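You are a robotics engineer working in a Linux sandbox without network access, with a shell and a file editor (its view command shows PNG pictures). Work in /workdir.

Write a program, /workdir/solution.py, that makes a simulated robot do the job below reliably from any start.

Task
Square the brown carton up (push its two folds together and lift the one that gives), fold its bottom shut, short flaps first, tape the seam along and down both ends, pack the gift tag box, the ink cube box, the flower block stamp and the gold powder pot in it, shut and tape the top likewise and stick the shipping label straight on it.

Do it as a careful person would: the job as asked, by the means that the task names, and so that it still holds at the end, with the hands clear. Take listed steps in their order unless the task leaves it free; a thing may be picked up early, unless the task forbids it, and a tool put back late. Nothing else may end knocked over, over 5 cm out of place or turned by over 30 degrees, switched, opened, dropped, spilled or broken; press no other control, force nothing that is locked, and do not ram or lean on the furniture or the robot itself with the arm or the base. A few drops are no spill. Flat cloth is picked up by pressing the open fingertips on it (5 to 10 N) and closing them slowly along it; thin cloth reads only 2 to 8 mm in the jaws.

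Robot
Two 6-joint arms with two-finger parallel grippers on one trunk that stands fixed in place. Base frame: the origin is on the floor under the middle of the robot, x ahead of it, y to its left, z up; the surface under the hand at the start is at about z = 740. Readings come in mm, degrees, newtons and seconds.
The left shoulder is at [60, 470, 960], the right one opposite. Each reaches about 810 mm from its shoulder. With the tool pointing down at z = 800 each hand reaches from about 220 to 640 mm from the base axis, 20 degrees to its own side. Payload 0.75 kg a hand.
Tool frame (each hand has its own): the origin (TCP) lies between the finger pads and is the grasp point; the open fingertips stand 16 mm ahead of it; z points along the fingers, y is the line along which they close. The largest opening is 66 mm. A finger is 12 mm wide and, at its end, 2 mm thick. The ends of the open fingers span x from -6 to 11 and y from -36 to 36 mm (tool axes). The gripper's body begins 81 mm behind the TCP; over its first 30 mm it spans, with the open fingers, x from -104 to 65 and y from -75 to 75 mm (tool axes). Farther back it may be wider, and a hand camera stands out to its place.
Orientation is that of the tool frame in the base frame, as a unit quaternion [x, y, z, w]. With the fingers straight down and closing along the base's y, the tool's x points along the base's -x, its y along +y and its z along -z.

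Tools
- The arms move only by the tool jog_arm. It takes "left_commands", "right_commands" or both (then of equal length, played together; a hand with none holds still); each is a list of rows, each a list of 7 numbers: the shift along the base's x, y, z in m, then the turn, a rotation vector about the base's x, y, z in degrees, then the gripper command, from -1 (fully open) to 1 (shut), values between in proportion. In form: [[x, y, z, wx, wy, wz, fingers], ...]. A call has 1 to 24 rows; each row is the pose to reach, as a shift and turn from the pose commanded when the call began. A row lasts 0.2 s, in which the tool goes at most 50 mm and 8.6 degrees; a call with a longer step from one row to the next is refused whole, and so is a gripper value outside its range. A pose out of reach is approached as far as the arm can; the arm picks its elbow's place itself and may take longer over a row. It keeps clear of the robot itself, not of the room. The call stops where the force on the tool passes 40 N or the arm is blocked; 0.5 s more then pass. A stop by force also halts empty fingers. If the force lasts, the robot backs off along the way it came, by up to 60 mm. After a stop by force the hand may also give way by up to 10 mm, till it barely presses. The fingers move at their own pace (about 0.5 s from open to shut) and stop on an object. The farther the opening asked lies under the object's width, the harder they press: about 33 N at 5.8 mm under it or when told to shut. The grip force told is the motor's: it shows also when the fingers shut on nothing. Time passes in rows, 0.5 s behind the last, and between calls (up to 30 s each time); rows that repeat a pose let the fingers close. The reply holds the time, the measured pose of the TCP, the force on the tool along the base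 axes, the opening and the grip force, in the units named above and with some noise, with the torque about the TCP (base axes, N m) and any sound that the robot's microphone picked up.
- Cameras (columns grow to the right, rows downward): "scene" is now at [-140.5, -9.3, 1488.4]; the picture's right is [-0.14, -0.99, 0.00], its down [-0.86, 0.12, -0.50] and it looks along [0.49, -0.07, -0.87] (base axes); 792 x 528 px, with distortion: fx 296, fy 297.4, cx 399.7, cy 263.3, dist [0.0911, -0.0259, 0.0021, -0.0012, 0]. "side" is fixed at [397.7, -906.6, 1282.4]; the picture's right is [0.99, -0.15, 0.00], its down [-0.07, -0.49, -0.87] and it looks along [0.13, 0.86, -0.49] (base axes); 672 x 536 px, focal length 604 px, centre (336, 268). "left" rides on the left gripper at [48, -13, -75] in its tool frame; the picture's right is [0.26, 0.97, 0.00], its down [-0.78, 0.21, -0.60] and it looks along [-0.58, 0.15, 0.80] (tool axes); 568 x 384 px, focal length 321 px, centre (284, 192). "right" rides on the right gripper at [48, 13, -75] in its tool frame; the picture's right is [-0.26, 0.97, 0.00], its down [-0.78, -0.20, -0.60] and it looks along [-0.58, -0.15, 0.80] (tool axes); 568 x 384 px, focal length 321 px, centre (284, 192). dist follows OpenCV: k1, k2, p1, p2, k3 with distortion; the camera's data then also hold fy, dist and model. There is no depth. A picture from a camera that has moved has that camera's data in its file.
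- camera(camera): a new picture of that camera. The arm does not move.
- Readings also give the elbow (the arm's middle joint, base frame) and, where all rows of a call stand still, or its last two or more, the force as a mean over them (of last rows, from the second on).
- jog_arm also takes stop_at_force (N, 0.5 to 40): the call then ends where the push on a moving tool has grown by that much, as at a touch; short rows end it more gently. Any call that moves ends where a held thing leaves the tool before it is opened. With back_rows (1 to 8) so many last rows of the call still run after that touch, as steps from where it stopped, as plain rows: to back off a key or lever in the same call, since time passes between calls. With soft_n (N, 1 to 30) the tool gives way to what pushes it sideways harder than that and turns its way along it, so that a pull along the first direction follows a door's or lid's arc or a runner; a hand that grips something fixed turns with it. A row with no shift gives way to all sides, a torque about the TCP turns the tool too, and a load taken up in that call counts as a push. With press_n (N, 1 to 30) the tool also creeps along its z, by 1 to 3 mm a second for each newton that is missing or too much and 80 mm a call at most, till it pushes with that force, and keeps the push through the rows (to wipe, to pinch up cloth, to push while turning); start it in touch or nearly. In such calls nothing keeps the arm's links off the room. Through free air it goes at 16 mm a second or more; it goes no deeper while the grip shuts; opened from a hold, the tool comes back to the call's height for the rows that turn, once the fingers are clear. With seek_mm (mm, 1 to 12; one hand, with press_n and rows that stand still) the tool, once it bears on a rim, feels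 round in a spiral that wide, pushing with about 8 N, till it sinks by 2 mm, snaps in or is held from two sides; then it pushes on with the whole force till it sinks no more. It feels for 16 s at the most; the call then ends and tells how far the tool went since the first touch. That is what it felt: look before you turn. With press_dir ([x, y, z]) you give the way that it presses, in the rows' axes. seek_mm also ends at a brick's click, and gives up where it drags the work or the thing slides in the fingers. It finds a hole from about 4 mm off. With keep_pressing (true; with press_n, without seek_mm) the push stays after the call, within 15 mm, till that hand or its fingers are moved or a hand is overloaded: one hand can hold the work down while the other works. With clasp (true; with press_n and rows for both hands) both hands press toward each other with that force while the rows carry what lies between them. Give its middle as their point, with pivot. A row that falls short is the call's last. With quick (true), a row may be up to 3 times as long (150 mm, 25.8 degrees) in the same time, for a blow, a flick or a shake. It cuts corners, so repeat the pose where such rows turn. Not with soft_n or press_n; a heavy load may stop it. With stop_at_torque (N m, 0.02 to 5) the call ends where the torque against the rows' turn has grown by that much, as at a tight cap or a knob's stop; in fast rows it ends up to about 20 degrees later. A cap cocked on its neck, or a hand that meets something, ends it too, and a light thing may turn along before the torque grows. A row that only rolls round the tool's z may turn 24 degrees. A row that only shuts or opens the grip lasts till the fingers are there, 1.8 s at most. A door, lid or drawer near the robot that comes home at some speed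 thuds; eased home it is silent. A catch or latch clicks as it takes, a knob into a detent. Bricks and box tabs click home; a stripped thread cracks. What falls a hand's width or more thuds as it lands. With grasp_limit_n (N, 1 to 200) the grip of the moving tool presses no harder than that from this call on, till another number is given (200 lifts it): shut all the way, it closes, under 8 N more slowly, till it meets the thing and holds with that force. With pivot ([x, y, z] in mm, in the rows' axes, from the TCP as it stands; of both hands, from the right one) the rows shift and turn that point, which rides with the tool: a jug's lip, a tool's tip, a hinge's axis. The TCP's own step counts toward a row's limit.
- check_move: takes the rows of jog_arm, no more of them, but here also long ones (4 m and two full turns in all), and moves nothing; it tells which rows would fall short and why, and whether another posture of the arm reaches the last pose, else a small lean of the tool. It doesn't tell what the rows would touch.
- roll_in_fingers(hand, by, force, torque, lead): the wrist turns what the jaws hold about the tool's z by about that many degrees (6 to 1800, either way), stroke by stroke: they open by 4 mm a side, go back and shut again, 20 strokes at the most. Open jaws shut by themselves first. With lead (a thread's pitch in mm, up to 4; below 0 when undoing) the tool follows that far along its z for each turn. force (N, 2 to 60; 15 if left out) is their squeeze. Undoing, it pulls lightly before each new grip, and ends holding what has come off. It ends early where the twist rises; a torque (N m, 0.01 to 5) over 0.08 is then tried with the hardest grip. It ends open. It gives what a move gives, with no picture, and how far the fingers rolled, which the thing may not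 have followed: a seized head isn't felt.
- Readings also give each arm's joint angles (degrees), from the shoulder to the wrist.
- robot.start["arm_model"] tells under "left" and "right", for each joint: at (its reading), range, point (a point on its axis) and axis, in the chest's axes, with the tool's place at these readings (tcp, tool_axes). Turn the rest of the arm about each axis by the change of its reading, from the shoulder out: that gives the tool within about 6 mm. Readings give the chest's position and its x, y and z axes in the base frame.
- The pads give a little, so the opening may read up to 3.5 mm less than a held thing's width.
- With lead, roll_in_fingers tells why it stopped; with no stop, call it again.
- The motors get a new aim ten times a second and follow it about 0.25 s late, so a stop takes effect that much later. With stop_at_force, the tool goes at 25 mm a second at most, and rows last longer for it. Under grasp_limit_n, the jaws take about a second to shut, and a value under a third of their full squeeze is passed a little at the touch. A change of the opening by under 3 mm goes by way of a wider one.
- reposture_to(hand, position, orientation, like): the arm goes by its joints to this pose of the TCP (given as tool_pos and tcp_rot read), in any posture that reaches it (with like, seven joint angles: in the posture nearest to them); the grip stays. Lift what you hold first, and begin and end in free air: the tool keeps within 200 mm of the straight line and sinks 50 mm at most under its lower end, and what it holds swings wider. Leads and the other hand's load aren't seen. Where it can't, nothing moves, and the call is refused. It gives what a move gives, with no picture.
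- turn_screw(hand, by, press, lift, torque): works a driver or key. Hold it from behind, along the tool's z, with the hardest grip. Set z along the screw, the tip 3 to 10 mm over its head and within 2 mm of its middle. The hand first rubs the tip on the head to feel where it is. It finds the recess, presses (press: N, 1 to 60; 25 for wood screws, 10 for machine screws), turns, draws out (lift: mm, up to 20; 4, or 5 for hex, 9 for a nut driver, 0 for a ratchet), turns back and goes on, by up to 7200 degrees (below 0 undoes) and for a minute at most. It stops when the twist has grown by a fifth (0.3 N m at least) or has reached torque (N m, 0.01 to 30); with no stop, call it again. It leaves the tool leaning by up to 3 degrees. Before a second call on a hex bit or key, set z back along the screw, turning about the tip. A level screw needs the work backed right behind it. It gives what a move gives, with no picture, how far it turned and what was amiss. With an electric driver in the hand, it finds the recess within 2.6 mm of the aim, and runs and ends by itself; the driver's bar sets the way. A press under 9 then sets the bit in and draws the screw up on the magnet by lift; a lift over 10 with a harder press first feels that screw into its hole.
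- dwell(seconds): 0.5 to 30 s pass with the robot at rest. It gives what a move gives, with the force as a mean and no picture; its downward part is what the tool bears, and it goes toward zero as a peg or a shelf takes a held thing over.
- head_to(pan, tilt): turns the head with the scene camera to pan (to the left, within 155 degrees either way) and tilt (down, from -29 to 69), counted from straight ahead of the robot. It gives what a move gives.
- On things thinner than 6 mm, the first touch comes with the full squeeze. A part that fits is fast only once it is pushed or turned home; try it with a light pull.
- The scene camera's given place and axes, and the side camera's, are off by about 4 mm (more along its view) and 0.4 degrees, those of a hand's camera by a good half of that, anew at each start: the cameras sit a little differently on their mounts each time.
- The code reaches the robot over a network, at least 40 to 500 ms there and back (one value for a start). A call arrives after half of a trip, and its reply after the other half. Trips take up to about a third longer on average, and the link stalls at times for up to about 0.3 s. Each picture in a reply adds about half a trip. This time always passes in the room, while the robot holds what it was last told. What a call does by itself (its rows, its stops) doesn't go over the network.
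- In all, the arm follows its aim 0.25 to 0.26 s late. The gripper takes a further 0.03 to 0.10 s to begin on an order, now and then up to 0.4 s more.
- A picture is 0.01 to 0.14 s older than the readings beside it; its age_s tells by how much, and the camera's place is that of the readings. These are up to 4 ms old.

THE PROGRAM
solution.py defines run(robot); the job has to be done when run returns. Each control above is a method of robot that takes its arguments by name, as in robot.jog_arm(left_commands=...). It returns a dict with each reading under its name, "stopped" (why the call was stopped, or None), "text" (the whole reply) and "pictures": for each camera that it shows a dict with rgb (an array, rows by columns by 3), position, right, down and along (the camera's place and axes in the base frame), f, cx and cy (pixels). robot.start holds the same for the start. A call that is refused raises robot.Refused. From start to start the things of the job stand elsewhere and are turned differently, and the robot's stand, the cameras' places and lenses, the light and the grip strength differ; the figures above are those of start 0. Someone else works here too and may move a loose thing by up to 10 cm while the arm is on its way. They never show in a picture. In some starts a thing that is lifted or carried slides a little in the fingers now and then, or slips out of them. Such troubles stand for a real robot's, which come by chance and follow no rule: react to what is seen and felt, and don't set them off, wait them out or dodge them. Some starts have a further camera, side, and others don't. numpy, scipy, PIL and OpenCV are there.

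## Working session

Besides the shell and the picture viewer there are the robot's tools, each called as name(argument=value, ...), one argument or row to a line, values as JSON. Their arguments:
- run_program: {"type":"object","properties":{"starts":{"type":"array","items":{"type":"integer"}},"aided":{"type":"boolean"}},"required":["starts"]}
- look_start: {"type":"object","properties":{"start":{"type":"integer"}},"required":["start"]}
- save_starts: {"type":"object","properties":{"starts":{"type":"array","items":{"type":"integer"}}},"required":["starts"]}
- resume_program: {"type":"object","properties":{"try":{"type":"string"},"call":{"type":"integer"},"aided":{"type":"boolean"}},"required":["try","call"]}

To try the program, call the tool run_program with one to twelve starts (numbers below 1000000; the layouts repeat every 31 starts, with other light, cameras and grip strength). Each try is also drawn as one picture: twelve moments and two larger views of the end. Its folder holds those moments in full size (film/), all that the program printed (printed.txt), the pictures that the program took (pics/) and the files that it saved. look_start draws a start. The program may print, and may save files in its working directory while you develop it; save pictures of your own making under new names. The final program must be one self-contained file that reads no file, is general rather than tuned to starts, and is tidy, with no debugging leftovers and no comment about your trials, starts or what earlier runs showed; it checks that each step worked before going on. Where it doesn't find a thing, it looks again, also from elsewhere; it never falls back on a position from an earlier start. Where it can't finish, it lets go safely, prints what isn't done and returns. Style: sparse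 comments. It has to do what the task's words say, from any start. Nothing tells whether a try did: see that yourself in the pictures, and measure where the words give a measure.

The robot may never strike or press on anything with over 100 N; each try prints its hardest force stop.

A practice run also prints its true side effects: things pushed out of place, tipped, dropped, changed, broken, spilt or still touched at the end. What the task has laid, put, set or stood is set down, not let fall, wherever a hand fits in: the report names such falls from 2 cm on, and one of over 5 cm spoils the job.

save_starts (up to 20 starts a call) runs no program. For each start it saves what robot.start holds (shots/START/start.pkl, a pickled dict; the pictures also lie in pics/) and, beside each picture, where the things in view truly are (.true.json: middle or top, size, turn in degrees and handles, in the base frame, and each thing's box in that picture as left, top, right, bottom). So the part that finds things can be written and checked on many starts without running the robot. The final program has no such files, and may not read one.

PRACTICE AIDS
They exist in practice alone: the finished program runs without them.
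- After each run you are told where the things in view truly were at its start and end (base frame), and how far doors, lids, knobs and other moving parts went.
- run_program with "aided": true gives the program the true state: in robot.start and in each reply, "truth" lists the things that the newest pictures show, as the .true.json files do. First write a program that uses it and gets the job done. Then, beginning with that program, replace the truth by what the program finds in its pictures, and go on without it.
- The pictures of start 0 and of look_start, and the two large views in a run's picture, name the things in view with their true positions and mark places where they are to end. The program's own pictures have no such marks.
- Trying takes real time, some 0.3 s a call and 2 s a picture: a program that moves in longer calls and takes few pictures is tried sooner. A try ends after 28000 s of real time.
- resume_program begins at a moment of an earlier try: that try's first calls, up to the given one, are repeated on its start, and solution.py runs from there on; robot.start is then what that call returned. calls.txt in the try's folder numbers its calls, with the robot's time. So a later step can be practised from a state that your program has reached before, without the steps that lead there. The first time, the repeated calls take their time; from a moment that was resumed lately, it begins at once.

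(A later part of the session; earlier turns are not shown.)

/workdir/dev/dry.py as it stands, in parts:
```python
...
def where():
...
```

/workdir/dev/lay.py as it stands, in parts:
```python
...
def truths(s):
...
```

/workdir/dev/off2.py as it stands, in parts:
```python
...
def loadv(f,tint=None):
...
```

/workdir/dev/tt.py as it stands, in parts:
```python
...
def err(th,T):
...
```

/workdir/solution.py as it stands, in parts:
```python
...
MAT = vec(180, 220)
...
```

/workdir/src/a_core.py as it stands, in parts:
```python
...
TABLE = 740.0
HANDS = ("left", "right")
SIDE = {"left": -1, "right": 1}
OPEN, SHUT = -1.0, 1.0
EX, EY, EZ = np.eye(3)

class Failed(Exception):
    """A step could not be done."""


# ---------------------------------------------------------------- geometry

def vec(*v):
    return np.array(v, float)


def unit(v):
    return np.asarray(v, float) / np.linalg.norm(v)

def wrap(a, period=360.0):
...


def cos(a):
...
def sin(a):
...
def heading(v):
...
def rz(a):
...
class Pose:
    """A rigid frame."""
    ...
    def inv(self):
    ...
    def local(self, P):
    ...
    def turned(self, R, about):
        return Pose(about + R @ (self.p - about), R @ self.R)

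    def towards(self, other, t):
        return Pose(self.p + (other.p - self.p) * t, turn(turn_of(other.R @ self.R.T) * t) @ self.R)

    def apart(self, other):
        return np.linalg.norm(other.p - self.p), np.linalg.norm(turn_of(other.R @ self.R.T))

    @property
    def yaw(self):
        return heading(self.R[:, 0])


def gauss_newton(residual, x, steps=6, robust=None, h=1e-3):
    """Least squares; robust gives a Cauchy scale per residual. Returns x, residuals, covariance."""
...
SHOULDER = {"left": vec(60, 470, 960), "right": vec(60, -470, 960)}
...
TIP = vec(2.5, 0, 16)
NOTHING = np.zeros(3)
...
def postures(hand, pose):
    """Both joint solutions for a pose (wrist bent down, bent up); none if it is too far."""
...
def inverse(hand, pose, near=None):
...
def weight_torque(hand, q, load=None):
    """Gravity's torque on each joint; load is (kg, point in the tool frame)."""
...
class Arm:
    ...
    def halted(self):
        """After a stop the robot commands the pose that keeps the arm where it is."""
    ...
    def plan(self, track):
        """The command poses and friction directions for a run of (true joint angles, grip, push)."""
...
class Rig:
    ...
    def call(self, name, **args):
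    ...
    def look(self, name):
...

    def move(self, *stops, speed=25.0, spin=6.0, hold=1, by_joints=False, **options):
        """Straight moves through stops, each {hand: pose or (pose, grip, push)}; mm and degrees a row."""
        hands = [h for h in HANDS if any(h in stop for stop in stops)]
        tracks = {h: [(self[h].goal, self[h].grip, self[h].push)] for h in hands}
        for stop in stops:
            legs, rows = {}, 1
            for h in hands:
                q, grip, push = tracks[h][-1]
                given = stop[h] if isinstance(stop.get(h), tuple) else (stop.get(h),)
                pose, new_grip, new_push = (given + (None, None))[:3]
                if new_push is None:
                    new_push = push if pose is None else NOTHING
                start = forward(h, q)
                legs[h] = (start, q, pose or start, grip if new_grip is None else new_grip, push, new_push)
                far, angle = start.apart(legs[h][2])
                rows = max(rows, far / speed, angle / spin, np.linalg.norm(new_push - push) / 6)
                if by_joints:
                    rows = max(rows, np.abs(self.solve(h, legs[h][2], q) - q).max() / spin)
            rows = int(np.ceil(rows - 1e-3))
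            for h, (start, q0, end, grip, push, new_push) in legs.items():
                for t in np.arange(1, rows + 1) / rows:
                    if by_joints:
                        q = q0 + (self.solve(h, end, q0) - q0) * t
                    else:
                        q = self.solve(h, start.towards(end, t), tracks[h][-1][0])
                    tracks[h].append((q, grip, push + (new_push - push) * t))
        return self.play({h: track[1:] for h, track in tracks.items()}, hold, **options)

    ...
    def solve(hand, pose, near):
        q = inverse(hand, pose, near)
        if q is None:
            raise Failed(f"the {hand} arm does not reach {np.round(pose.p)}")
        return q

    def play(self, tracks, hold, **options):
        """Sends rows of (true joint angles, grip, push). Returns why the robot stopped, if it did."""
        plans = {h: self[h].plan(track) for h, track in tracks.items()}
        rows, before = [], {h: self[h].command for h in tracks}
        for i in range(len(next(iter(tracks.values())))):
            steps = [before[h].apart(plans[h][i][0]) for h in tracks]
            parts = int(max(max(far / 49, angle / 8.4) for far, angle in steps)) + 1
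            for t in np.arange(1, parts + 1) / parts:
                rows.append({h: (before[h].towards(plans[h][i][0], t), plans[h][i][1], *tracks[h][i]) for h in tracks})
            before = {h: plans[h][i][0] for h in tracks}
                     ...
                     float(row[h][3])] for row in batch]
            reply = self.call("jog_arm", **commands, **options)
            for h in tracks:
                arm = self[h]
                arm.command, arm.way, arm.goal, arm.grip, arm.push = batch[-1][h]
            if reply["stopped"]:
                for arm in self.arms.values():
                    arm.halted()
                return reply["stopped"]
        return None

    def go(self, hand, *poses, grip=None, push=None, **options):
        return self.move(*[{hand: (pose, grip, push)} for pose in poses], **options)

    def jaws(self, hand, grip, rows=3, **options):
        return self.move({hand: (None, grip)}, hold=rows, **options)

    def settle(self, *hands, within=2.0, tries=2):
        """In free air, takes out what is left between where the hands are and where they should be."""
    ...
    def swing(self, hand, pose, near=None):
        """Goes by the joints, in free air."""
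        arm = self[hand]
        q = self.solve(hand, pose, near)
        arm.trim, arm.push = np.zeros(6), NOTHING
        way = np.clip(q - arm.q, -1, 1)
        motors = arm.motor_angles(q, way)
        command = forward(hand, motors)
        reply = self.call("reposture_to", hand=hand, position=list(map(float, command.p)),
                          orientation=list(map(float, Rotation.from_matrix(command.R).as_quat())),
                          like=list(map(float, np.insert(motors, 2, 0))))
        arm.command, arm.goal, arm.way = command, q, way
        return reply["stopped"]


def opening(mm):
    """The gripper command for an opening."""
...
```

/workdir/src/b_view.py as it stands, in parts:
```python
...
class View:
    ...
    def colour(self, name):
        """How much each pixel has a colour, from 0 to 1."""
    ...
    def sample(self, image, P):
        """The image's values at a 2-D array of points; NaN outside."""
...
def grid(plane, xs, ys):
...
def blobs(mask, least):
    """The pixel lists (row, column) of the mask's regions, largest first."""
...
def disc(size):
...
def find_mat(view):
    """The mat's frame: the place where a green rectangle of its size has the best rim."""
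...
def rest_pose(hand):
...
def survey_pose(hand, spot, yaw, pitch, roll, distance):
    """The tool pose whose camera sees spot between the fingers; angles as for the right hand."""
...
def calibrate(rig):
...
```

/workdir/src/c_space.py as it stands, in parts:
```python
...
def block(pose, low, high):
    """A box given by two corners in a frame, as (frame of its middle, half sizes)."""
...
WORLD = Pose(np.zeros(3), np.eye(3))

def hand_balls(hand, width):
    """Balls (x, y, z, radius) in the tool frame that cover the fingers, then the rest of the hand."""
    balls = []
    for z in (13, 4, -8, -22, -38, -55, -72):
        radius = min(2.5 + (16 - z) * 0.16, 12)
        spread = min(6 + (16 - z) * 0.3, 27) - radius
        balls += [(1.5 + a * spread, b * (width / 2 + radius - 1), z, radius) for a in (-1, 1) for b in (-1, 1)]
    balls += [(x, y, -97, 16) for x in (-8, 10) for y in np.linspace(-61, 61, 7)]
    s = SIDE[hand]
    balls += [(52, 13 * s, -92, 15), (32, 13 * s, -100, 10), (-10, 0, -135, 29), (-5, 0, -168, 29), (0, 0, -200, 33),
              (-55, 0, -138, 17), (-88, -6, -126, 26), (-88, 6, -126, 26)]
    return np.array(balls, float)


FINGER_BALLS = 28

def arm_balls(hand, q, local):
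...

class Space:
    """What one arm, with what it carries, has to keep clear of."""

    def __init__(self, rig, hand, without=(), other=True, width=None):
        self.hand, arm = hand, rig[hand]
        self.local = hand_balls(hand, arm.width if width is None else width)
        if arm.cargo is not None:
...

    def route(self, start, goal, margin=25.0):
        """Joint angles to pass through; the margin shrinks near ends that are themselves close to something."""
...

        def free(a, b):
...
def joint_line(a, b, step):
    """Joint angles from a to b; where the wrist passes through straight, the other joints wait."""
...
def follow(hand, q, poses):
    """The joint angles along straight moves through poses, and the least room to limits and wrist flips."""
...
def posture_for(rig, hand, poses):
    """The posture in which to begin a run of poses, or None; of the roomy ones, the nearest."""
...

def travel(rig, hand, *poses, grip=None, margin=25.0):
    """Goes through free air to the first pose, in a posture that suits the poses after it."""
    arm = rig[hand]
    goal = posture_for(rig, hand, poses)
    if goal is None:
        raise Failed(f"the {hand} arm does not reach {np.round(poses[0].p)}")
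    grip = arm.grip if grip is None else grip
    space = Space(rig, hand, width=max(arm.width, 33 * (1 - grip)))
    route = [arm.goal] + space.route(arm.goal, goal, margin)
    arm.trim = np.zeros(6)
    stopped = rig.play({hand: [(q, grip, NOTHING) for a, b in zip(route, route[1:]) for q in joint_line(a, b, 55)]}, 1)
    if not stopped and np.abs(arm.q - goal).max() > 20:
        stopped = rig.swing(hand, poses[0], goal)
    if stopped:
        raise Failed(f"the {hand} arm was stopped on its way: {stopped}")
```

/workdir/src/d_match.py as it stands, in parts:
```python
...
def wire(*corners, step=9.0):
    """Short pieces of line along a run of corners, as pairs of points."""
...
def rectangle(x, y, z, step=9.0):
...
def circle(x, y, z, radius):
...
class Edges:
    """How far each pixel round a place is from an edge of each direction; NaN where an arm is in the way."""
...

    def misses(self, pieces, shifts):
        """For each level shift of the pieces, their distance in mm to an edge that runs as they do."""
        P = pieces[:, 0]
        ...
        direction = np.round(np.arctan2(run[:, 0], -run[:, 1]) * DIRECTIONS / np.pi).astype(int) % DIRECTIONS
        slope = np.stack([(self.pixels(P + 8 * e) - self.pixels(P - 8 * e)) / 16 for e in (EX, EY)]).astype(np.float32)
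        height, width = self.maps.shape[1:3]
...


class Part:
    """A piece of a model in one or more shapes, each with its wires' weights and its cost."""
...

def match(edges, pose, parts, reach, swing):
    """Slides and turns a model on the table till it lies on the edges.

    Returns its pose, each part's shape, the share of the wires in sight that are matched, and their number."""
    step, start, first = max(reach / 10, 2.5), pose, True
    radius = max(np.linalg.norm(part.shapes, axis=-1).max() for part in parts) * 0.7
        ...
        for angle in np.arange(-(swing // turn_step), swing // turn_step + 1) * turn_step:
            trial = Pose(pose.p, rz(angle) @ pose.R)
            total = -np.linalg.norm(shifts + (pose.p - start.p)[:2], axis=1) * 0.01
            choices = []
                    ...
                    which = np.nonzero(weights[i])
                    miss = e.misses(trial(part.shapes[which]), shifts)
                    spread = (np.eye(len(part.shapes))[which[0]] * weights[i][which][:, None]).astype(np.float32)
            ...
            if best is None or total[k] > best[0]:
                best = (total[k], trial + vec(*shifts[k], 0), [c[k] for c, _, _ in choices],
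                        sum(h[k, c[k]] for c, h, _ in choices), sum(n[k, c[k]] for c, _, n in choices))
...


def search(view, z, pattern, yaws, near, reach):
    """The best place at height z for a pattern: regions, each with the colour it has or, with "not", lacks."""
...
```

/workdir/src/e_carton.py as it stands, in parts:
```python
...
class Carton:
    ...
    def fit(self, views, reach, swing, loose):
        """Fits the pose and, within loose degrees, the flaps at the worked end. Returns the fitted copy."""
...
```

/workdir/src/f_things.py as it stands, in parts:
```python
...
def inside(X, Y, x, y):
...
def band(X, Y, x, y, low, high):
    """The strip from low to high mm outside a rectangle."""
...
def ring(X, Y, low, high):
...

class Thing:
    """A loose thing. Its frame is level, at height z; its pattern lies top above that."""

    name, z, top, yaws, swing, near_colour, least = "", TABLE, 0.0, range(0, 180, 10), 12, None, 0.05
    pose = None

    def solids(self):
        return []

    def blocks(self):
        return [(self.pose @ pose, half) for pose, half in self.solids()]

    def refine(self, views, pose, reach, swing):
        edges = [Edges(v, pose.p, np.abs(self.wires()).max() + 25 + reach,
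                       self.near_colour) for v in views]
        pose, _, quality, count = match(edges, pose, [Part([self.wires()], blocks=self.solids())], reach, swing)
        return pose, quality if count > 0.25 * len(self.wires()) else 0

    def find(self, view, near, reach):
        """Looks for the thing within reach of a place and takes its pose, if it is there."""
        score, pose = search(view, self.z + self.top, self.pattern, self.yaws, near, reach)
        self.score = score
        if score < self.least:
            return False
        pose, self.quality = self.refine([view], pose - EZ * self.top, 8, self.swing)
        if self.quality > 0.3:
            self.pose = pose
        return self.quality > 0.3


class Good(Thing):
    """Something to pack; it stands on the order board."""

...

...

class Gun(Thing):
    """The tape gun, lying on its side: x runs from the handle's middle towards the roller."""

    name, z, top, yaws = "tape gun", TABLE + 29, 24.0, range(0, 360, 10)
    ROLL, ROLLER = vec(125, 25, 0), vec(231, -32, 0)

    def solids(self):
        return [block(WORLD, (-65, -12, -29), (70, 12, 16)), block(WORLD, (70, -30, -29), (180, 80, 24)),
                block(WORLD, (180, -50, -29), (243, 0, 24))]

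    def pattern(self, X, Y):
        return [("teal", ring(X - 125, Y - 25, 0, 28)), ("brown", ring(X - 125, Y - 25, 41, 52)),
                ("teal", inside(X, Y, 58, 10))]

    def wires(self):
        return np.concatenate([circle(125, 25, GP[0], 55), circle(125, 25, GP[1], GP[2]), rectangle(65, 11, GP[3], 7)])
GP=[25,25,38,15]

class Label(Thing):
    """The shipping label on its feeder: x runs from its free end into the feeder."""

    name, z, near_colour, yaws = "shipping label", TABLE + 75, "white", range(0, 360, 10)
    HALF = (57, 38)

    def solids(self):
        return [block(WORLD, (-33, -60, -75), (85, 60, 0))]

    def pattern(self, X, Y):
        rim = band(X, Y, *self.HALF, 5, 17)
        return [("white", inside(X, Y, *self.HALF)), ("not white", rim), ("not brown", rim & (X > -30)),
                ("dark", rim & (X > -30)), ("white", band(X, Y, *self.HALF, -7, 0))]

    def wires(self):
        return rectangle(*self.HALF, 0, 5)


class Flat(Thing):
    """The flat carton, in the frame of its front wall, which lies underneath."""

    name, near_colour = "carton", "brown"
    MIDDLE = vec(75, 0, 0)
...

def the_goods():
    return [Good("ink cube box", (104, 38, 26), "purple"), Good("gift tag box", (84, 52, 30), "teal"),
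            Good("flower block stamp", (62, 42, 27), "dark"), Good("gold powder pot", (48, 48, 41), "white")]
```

View /workdir/v/a.png

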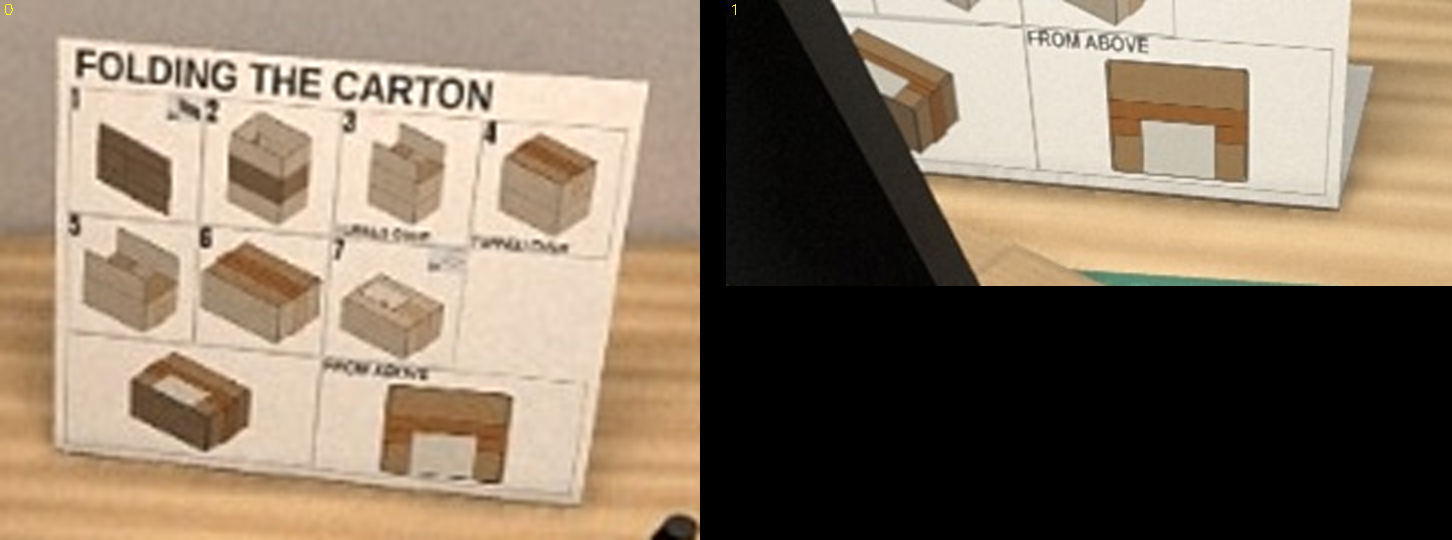

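```bash
cd /workdir && cp -r src /tmp/src_old && python3 - <<'EOF'
s=open('/workdir/src/a_core.py').read()
s=s.replace('''class Failed(Exception):
    """A step could not be done."""
''','''class Failed(Exception):
    """A step could not be done."""


class Stopped(Failed):
    """The robot ended a move by itself."""


def require(ok, complaint):
    if not ok:
        raise Failed(complaint)
''')
s=s.replace('''        """Sends rows of (true joint angles, grip, push). Returns why the robot stopped, if it did."""''','''        """Sends rows of (true joint angles, grip, push)."""''')
s=s.replace('''                return reply["stopped"]
        return None

    def go(''','''                raise Stopped(f"a move was stopped: {reply['stopped']}")

    def go(''')
s=s.replace("        return self.play({h: track[1:]","        self.play({h: track[1:]").replace("        return self.move(*[{hand: (pose, grip, push)}","        self.move(*[{hand: (pose, grip, push)}").replace("        return self.move({hand: (None, grip)}","        self.move({hand: (None, grip)}")
s=s.replace('''        arm.command, arm.goal, arm.way = command, q, way
        return reply["stopped"]
''','''        arm.command, arm.goal, arm.way = command, q, way
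        if reply["stopped"]:
            arm.halted()
            raise Stopped(f"a move was stopped: {reply['stopped']}")
''')
s=s.replace("hold=1, by_joints=False, **options","hold=1, **options").replace('''                if by_joints:
                    rows = max(rows, np.abs(self.solve(h, legs[h][2], q) - q).max() / spin)
''','').replace('''            for h, (start, q0, end, grip, push, new_push) in legs.items():
                for t in np.arange(1, rows + 1) / rows:
                    if by_joints:
                        q = q0 + (self.solve(h, end, q0) - q0) * t
                    else:
                        q = self.solve(h, start.towards(end, t), tracks[h][-1][0])
''','''            for h, (start, end, grip, push, new_push) in legs.items():
                for t in np.arange(1, rows + 1) / rows:
                    q = self.solve(h, start.towards(end, t), tracks[h][-1][0])
''').replace("legs[h] = (start, q, pose or start,","legs[h] = (start, pose or start,").replace("start.apart(legs[h][2])","start.apart(legs[h][1])")
s=s.replace('''        q = inverse(hand, pose, near)
        if q is None:
            raise Failed(f"the {hand} arm does not reach {np.round(pose.p)}")
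        return q
''','''        q = inverse(hand, pose, near)
        require(q is not None, f"the {hand} arm does not reach {np.round(pose.p)}")
        return q
''')
s=s.replace('''    @property
    def target(self):''','''    @property
    def tip(self):
        return self.pose(TIP)

    @property
    def target(self):''')
s=s.rstrip()+'''


def tip_at(p, R, finger=0):
    """The tool pose that has the middle of the fingertips at p, or the tip of one open finger."""
    return Pose(vec(*p) - R @ (TIP + EY * 34 * finger), R)


'''
open('/workdir/src/a_core.py','w').write(s)

s=open('/workdir/src/c_space.py').read()
a=s.index("class Space:"); b=s.index("    def route(")
s=s[:a]+'''def obstacles(rig, without):
    """(name, frame, half sizes) of each block of the room and of the things."""
    return [(name, *part) for name, thing in rig.things.items() if name not in without
            for part in (thing if isinstance(thing, list) else thing.blocks())]


class Space:
    """What one arm has to keep clear of; its fingers and cargo may meet what is named in touching."""

    def __init__(self, rig, hand, without=(), touching=(), other=True, width=66, cargo=None):
        self.hand = hand
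        self.local = hand_balls(hand, width, rig[hand].cargo if cargo is None else cargo)
        self.names, frames, halves = zip(*obstacles(rig, without))
        self.axes, self.middles = np.array([f.R for f in frames]), np.array([f.p @ f.R for f in frames])
        self.halves = np.array(halves)
        self.allowed = np.outer(np.isin(self.names, touching), np.arange(len(self.local) + 9) < len(self.local) - BODY)
        mate = rig[HANDS[hand == "left"]]
        self.other = arm_balls(mate.hand, mate.q, hand_balls(mate.hand, mate.width, mate.cargo)) if other else None

    def gaps(self, q):
        """The distance to each block and to the other arm."""
        centres, radii = arm_balls(self.hand, q, self.local)
        out = np.abs(centres @ self.axes - self.middles[:, None]) - self.halves[:, None]
        gaps = np.linalg.norm(np.maximum(out, 0), axis=2) + np.minimum(out.max(2), 0) - radii
        gaps = np.where(self.allowed, 999, gaps).min(1)
        if self.other is None:
            return gaps
        return np.r_[gaps, (cdist(centres, self.other[0]) - radii[:, None] - self.other[1]).min()]

'''+s[b:]
s=s.replace('''def hand_balls(hand, width):
    """Balls (x, y, z, radius) in the tool frame that cover the fingers, then the rest of the hand."""
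    balls = []
''','''def hand_balls(hand, width, cargo):
    """Balls (x, y, z, radius) in the tool frame that cover the cargo, the fingers and then the hand's body."""
    balls = [] if cargo is None else list(cargo)
''').replace("FINGER_BALLS = 28","BODY = 22")
a=s.index("def travel(")
s=s[:a]+'''def travel(rig, hand, *poses, grip=None, margin=25.0):
    """Goes through free air to the first pose, in a posture that suits the poses after it."""
    arm = rig[hand]
    goal = posture_for(rig, hand, poses)
    require(goal is not None, f"the {hand} arm does not reach {np.round(poses[0].p)}")
    grip = arm.grip if grip is None else grip
    route = [arm.goal] + Space(rig, hand, width=max(arm.width, 33 * (1 - grip))).route(arm.goal, goal, margin)
    arm.trim = np.zeros(6)
    rig.play({hand: [(q, grip, NOTHING) for a, b in zip(route, route[1:]) for q in joint_line(a, b, 55)]}, 1)
    if np.abs(arm.q - goal).max() > 20:
        rig.swing(hand, poses[0], goal)


def park(rig, *hands):
    for hand in hands:
        if rig[hand].target.apart(rest_pose(hand))[0] > 5:
            travel(rig, hand, rest_pose(hand))


# ---------------------------------------------------------------- choosing among ways

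def ease(rig, hand, poses, load=None, strain=12.9, clear=12.0, without=("carton",), touching=("table",), **held):
    """How easily an arm runs through poses: 1 with room to spare, below 0 not at all."""
    best, space = -1, None
    for q in postures(hand, poses[0]):
        track, least = follow(hand, q, poses)
        if least > 1 and best < 1:
            space = space or Space(rig, hand, without, touching, False, **held)
            track = track[::2] + track[-1:]
            gap = min(space.gaps(q).min() for q in track)
            torque = max(abs(weight_torque(hand, q, load)[1]) for q in track)
            best = max(best, min(least / 12, (gap + 3) / (clear + 3), (strain - torque) / 1.2))
    return best


def choose(options, rate, purpose):
    """The first option whose ratings all reach 1, else the one whose worst rating is best."""
    best, chosen = 0, None
    for option in options:
        least = 1
        for rating in rate(option):
            least = min(least, rating)
            if least <= best:
                break
        else:
            best, chosen = least, option
            if best == 1:
                break
    require(chosen is not None, f"there is no room {purpose}")
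    return chosen


def spots(x, y, z, yaws, reach=130, step=20):
    """Level frames round a favourite place; the nearer ones and the first yaws come first."""
    offsets = np.arange(-(reach // step), reach // step + 1) * step
    ranked = sorted((np.hypot(a, b) + 2 * abs(yaw - yaws[0]), a, b, yaw) for a in offsets for b in offsets
                    for yaw in yaws if np.hypot(a, b) <= reach)
    return [Pose((x + a, y + b, z), rz(yaw)) for _, a, b, yaw in ranked]


def footprints(rig, *without):
    """Points round the foot of all that stands on the table."""
    return np.concatenate([pose(rectangle(*half[:2], 0, 12)[:, 0])
                           for _, pose, half in obstacles(rig, ("table", "carton") + without)])


def floor_gap(points, pose, half):
    """How far a level rectangle keeps from the points."""
    out = np.abs(pose.local(points)[..., :2]) - half
    return (np.linalg.norm(np.maximum(out, 0), axis=-1) + np.minimum(out.max(-1), 0)).min(-1)


def overhang(rig, pose, half):
    """How far a level rectangle sticks out over the mat's near rim."""
    return -MAT[0] - rig.mat.local(pose(rectangle(*half, 0)[:, 0]))[:, 0].min()


'''
open('/workdir/src/c_space.py','w').write(s)

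s=open('/workdir/src/d_match.py').read()
s=s.replace('''    def misses(self, pieces, shifts):
        """For each level shift of the pieces, their distance in mm to an edge that runs as they do."""''','''    def misses(self, pieces, shifts, plane):
        """For each shift of the pieces in a plane, their distances in mm to edges that run as they do."""''')
s=s.replace('''        slope = np.stack([(self.pixels(P + 8 * e) - self.pixels(P - 8 * e)) / 16 for e in (EX, EY)]).astype(np.float32)''','''        slope = np.array([self.pixels(P + 8 * e) - self.pixels(P - 8 * e) for e in plane.T[:2]], np.float32) / 16''')
s=s.replace('''def match(edges, pose, parts, reach, swing):
    """Slides and turns a model on the table till it lies on the edges.''','''def match(edges, pose, parts, reach, swing, plane=WORLD.R):
    """Slides and turns a model in a plane till it lies on the edges.''')
s=s.replace("step, start, first = max(reach / 10, 2.5), pose, True","step, start = max(reach / 10, 2.5), pose")
s=s.replace("trial = Pose(pose.p, rz(angle) @ pose.R)","trial = Pose(pose.p, plane @ rz(angle) @ plane.T @ pose.R)")
s=s.replace("shifts + (pose.p - start.p)[:2], axis=1)","shifts + (pose.p - start.p) @ plane[:, :2], axis=1)")
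s=s.replace("e.misses(trial(part.shapes[which]), shifts)","e.misses(trial(part.shapes[which]), shifts, plane)")
s=s.replace("trial + vec(*shifts[k], 0)","trial + plane[:, :2] @ shifts[k]")
open('/workdir/src/d_match.py','w').write(s)

s=open('/workdir/src/f_things.py').read()
a=s.index("class Thing:"); b=s.index("class Good(")
s=s[:a]+'''class Thing:
    """A loose thing. Its frame is level at height z; its pattern lies top above that."""

    name, z, top, yaws, swing, near_colour, pose = "", TABLE, 0.0, range(0, 180, 10), 12, None, None

    def blocks(self):
        return [(self.pose @ pose, half) for pose, half in self.solids()]

    def refine(self, views, pose, reach, swing, plane=WORLD.R):
        """The fitted pose, and the share of the outline that the pictures bear out."""
        wires = self.wires()
        edges = [Edges(v, pose.p, np.abs(wires).max() + 25 + reach, self.near_colour) for v in views]
        pose, _, quality, count = match(edges, pose, [Part([wires], blocks=self.solids())], reach, swing, plane)
        return pose, quality * min(1, count / (0.4 * len(wires)))

    def guesses(self, view, near, reach):
        score, pose = search(view, self.z + self.top, self.pattern, self.yaws, near, reach)
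        return [(pose - EZ * self.top, 8, self.swing)] if score > 0.05 else []

    def find(self, views, near, reach):
        """Looks for the thing within reach of a place and takes its pose, if it is there."""
        guesses = [guess for view in views for guess in self.guesses(view, near, reach)]
        if self.pose is not None:
            guesses.insert(0, (self.pose, 12, min(self.swing, 10)))
        fits = [self.refine(views, *guess) for guess in guesses]
        pose, quality = max(fits, key=lambda fit: fit[1], default=(None, 0))
        if quality > 0.45:
            self.pose = pose
        return quality > 0.45


'''+s[b:]
a=s.index("class Gun("); b=s.index("def the_goods")
s=s[:a]+'''class Gun(Thing):
    """The tape gun, lying on its side: x runs from the handle's middle towards the roller."""

    name, z, top, yaws = "tape gun", TABLE + 29, 24.0, range(0, 360, 10)
    ROLL, ROLLER = vec(130.5, 25, 0), vec(231, -32, 0)
    BALLS = np.array([(x, 0, 0, 19) for x in range(-50, 70, 22)]
                     + [(128 + 27 * cos(a), 25 + 27 * sin(a), 0, 30) for a in range(0, 360, 45)]
                     + [(185, 0, 0, 26), (205, -24, -12, 15), (205, -24, 12, 15)]
                     + [(230, -37, z, 12) for z in (-14, 0, 14)], float)

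    def solids(self):
        roll = [block(Pose(self.ROLL, rz(a)), (-53, -22, -29), (53, 22, 24)) for a in range(0, 180, 45)]
        return roll + [block(WORLD, (-60, -11, -29), (72, 11, 15)), block(WORLD, (170, -50, -29), (245, 10, 24))]

    def pattern(self, X, Y):
        x, y, _ = self.ROLL
        return [("teal", ring(X - x, Y - y, 0, 28)), ("brown", ring(X - x, Y - y, 41, 52)),
                ("teal", inside(X - 5, Y, 58, 10))]

    def wires(self):
        x, y, _ = self.ROLL
        return np.concatenate([circle(x, y, 25, 55), circle(x, y, 25, 38), rectangle(65, 11, 15, 7) + EX * 5.5])


class Label(Thing):
    """The shipping label on its feeder: x runs from its free end into the feeder."""

    name, z, near_colour, yaws = "shipping label", TABLE + 75, "white", range(0, 360, 10)
    HALF = (57, 38)

    def solids(self):
        return [block(WORLD, (-33, -60, -75), (85, 60, 0))]

    def pattern(self, X, Y):
        rim = band(X, Y, *self.HALF, 5, 17)
        return [("white", inside(X, Y, *self.HALF)), ("white", band(X, Y, *self.HALF, -7, 0)), ("not white", rim),
                ("not brown", rim & (X > -30)), ("dark", rim & (X > -30))]

    def wires(self):
        return rectangle(*self.HALF, 0, 5)


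class Flat(Thing):
    """The carton before it is squared, in the frame of its front wall, which lies underneath."""

    name = "carton"
    MIDDLE, HALF = Pose((75, 0, 0), np.eye(3)), (180, 121)

    def __init__(self, mat):
        self.mat, self.angle = mat, 2.0

    def solids(self):
        return [block(WORLD, (-105, -121, 0), (105 + 150 * cos(self.angle), 121, 4 + 150 * sin(self.angle)))]

    @staticmethod
    def outline(angle):
        """The upper two walls with their flaps, when the short walls have risen by angle."""
        fold = vec(-105, 0, 5) + vec(cos(angle), 0, sin(angle)) * 150
        slope = vec(cos(angle), 0, sin(angle))
        run = [(-slope * 150, 0), (-slope * 150, 117), (-slope * 3, 117), (-slope * 3, 44), (EX * 3, 44), (EX * 3, 121),
               (EX * 210, 121), (EX * 210, 0)]
        return np.concatenate([wire(*[fold + p + EY * s * y for p, y in run], step=9.1) for s in (1, -1)])

    def find(self, views, near=None, reach=None):
        """It is what covers the mat; the slots between the upper flaps tell its ends apart."""
        starts = [] if self.pose is None else [self.pose]
        xs = np.arange(-400, 401, 4.0)
        X, Y = np.meshgrid(xs, xs, indexing="ij")
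        points = grid(self.mat + EZ * 5, xs, xs)
        cover = np.nan_to_num(views[0].sample(views[0].brown - 2 * views[0].green, points)) * inside(X, Y, *(MAT - 4))
        best = (0.35, [])
        for yaw in range(0, 180, 3):
            kernel = inside(X * cos(yaw) + Y * sin(yaw), Y * cos(yaw) - X * sin(yaw), *self.HALF)[45:-45, 45:-45]
            score = cv2.filter2D(cover, -1, kernel / kernel.sum(), borderType=cv2.BORDER_CONSTANT)
            i, j = np.unravel_index(score.argmax(), score.shape)
            if score[i, j] > best[0]:
                best = (score[i, j], [Pose(points[i, j] - EZ * 5, self.mat.R @ rz(yaw + k)) @ self.MIDDLE.inv()
                                      for k in (0, 180)])
        angles = np.arange(1.0, 60, 1.5) if self.angle > 5 else np.array([self.angle])
        lower = np.concatenate([wire((-105, s * 121, 2), (102, s * 121, 2)) for s in (1, -1)])
        parts = [Part([self.outline(a) for a in angles])]
        if self.angle > 5:
            parts.append(Part([lower], blocks=self.solids()))
        fits = []
        for start in starts + best[1]:
            edges = [Edges(view, start(self.MIDDLE.p), 270, "brown") for view in views]
            pose, shapes, quality, count = match(edges, start, parts, *((30, 8) if self.angle > 5 else (10, 4)))
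            fits.append(((quality - 0.3) * count, quality, pose, angles[shapes[0]]))
        _, quality, pose, angle = max(fits, key=lambda fit: fit[0], default=(0, 0, None, 0))
        self.fits = [round(f[0]) for f in fits]
        if quality > 0.42:
            self.pose, self.angle = pose, angle
        return quality > 0.42


'''+'''def the_goods():
    return [Good("ink cube box", (104, 38, 26), "purple"), Good("gift tag box", (84, 52, 30), "teal"),
            Good("flower block stamp", (62, 42, 27), "dark"), Good("gold powder pot", (48, 48, 41), "white")]


# ---------------------------------------------------------------- finding things

def furniture(rig, view):
    """Blocks for the robot's own stand, the instruction sheet and the trays."""
    room = [block(WORLD, (-300, -700, 600), (175, 700, 835))]
    room += [block(Pose(SHOULDER[h], rz(a)), (-85, -35, -130), (85, 35, 40)) for h in HANDS for a in range(0, 180, 45)]
    beyond = grid(rig.mat, np.arange(190, 450, 4.0), np.arange(-500, 500, 4.0))
    for pixels in blobs(view.sample(view.colour("white"), beyond) > 0.5, 1200)[:1]:
        P = rig.mat.local(beyond[tuple(pixels.T)])
        foot = P[P[:, 0] < P[:, 0].min() + 70]
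        x, (low, high) = foot[:, 0].min() - 5, np.percentile(foot[:, 1], (0, 100))
        room += [block(rig.mat, (x + back, low, 0), (x + 220, high, z)) for back, z in ((0, 60), (30, 140), (70, 300))]
    around = grid(rig.mat + EZ * 45, np.arange(-200, 500, 4.0), np.arange(-720, 720, 4.0))
    cloth = cv2.morphologyEx((view.sample(view.colour("teal or purple"), around) > 0.5).astype(np.uint8),
                             cv2.MORPH_OPEN, disc(9))
    for pixels in blobs(cloth, 700):
        P = rig.mat.local(around[tuple(pixels.T)])
        room.append(block(rig.mat, (*P.min(0)[:2] - 25, 0), (*P.max(0)[:2] + 20, 70)))
    return room


def outlooks(rig, hand, spot):
    """Pictures of a place: by the scene camera, by a hand's camera from above, and with the head turned."""
    yield [rig.look("scene")]
    for pitch, yaw in ((85, 0), (65, 30), (65, -30)):
        pose = survey_pose(hand, spot, SIDE[hand] * heading(spot - SHOULDER[hand]) + yaw, pitch, 0, 360)
        if rig[hand].cargo is None and ease(rig, hand, [pose], without=(), touching=()) > 0.5:
            travel(rig, hand, pose, grip=OPEN)
            yield [rig.look(hand)]
    park(rig, hand)
    rig.call("head_to", pan=float(heading(spot - vec(-140, 0, 0))), tilt=50)
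    view = rig.look("scene")
    rig.call("head_to", pan=2, tilt=50)
    yield [view]


def seek(rig, hand, thing, near, reach):
    found = any(thing.find(views, near, reach) for views in outlooks(rig, hand, near))
    require(found, f"the {thing.name} was not found")


def survey(rig):
    """Calibrates on the mat and finds everything on the table."""
    calibrate(rig)
    view = rig.look("scene")
    rig.things = {"table": [block(rig.mat, (-MAT[0] - 35, -1200, -140), (900, 1200, 0))], "room": furniture(rig, view)}
    goods = the_goods()
    for thing in [Flat(rig.mat), Gun(), Label()] + goods:
        hand = "left" if thing in goods or thing.name == "carton" else "right"
        near = rig.mat.p if thing.name == "carton" else rig.mat(20, -SIDE[hand] * 370, 0)
        if not thing.find([view], near, 360):
            seek(rig, hand, thing, near, 360)
        rig.things[thing.name] = thing
    rig.things["board"] = [block(Pose(good.pose.p, goods[0].pose.R), (-72, -42, -8), (72, 42, 0)) for good in goods]


def close_in(rig, hand, thing, plan, grip, margin=20.0):
    """Brings a hand before a thing and looks whether that is still there.

    plan gives the hand's poses in the thing's frame, the waiting pose first. Returns them in the room's."""
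    for _ in range(4):
        before, poses = thing.pose, plan()
        travel(rig, hand, *[before @ pose for pose in poses], grip=grip, margin=margin)
        rig.settle(hand, within=1.5)
        if not thing.find([rig.look(hand), rig.look("scene")], before.p, 130):
            park(rig, hand)
            seek(rig, hand, thing, before.p, 200)
        elif isinstance(thing, Good) and abs(wrap(thing.pose.yaw - before.yaw)) > 90:
            thing.pose = thing.pose @ Pose(NOTHING, rz(180))
        far, angle = before.apart(thing.pose)
        if far < 12 and angle < 10 and rig[hand].target.apart(before @ poses[0])[0] < 5:
            return [thing.pose @ pose for pose in poses]
    raise Failed(f"the {thing.name} did not stay where it was")


def track(rig, loose=0, reach=25, shapes=()):
    """Fits the carton, or the likeliest of other shapes that it may have taken, to new pictures."""
    box = rig.things["carton"]
    views = [rig.look("scene")]
    fits = [box.fit(views, reach, reach / 2, loose)]
    if fits[0][1] < 0.47:
        views += [rig.look(hand) for hand in HANDS]
        fits = [shape.fit(views, wide, wide / 2.5, loose) for shape in (box, *shapes) for wide in (reach, 60, 120)]
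    fitted, quality, count = max(fits, key=lambda fit: (fit[1] - 0.3) * fit[2])
    require(quality > 0.36 and count > 60, "the carton is not as it should be")
    box.pose, box.flaps = fitted.pose, fitted.flaps
    return box


'''
open('/workdir/src/f_things.py','w').write(s)
EOF
cat > /tmp/t11.py <<'EOF'
exec(open('/workdir/dev/tt.py').read())
for f in [sorted(glob.glob(f'/workdir/runs/058_start{s}/v*_scene.pkl'))[0] for s in (0,2,3,5,8,11,14,17,20,25,26,30)]+glob.glob('/workdir/runs/028*/v*_scene.pkl'):
    v=loadv(f); m=find_mat(v); th=Flat(m)
    if '028' in f: th.angle=14
    t=time.time(); ok=th.find([v]); print(f[18:25],ok,th.fits,err(th,{**truths(int(f.split('start')[1].split('/')[0])),**v.truth}),th.angle,round(time.time()-t,1),end=' | ')
    class R: mat=m
    print([(m.local(p.p)[:2].round().tolist(),h[:2].round().tolist()) for p,h in furniture(R,v)[9:] if h[2]<40])
EOF
python3 /tmp/t11.py | sed 's/\.0//g'
```

```text
start0/ True [24, 68] [ 2.9 -0.2  0.2] 2 0.4 | [([355, -56], [110, 216]), ([210, -544], [118, 80]), ([208, 542], [112, 78])]
start2/ True [25, 70] [6.7 2.6 0. ] 2 0.4 | [([347, -32], [110, 216]), ([210, -544], [118, 80]), ([212, 544], [116, 80])]
start3/ True [28, 48] None 2 0.4 | [([355, -20], [110, 220]), ([220, -546], [120, 82]), ([200, 544], [112, 80])]
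start5/ True [31, 71] [ 1.3  2.9 -0.7] 2 0.4 | [([331, 40], [110, 208]), ([202, -544], [118, 80]), ([216, 542], [112, 82])]
start8/ True [31, 67] [-1.8  1.1 -0.5] 2 0.4 | [([335, -70], [110, 218]), ([212, -548], [120, 80]), ([208, 546], [112, 82])]
start11 True [17, 65] [ 5.   4.  -0.5] 2 0.5 | [([355, 26], [110, 218]), ([206, -542], [118, 78]), ([208, 538], [112, 82])]
start14 True [20, 63] [3.3 2.3 0.2] 2 0.4 | [([335, 4], [110, 216]), ([210, 540], [114, 80]), ([204, -538], [112, 74])]
start17 True [24, 74] [ 0.4 -3.6  0.1] 2 0.4 | [([335, -64], [110, 216]), ([220, -546], [120, 82]), ([202, 538], [110, 78])]
start20 True [29, 57] None 2 0.5 | [([363, 42], [110, 222]), ([216, -548], [120, 80]), ([206, 548], [114, 80])]
start25 True [21, 75] [ 1.5 -2.  -0.4] 2 0.5 | [([363, 0], [110, 220]), ([212, -550], [120, 82]), ([202, 540], [114, 80])]
start26 True [19, 56] None 2 0.6 | [([339, -82], [110, 218]), ([212, -536], [120, 80]), ([200, 544], [112, 80])]
start30 True [59, 18] None 2 0.5 | [([347, 38], [110, 214]), ([204, -540], [116, 80]), ([202, 536], [110, 80])]
start1/ True [2, 34] [-0.9  0.3 -2.1] 19 2.3 | [([331, -4], [110, 164]), ([208, 540], [112, 80]), ([172, -546], [80, 82])]
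```

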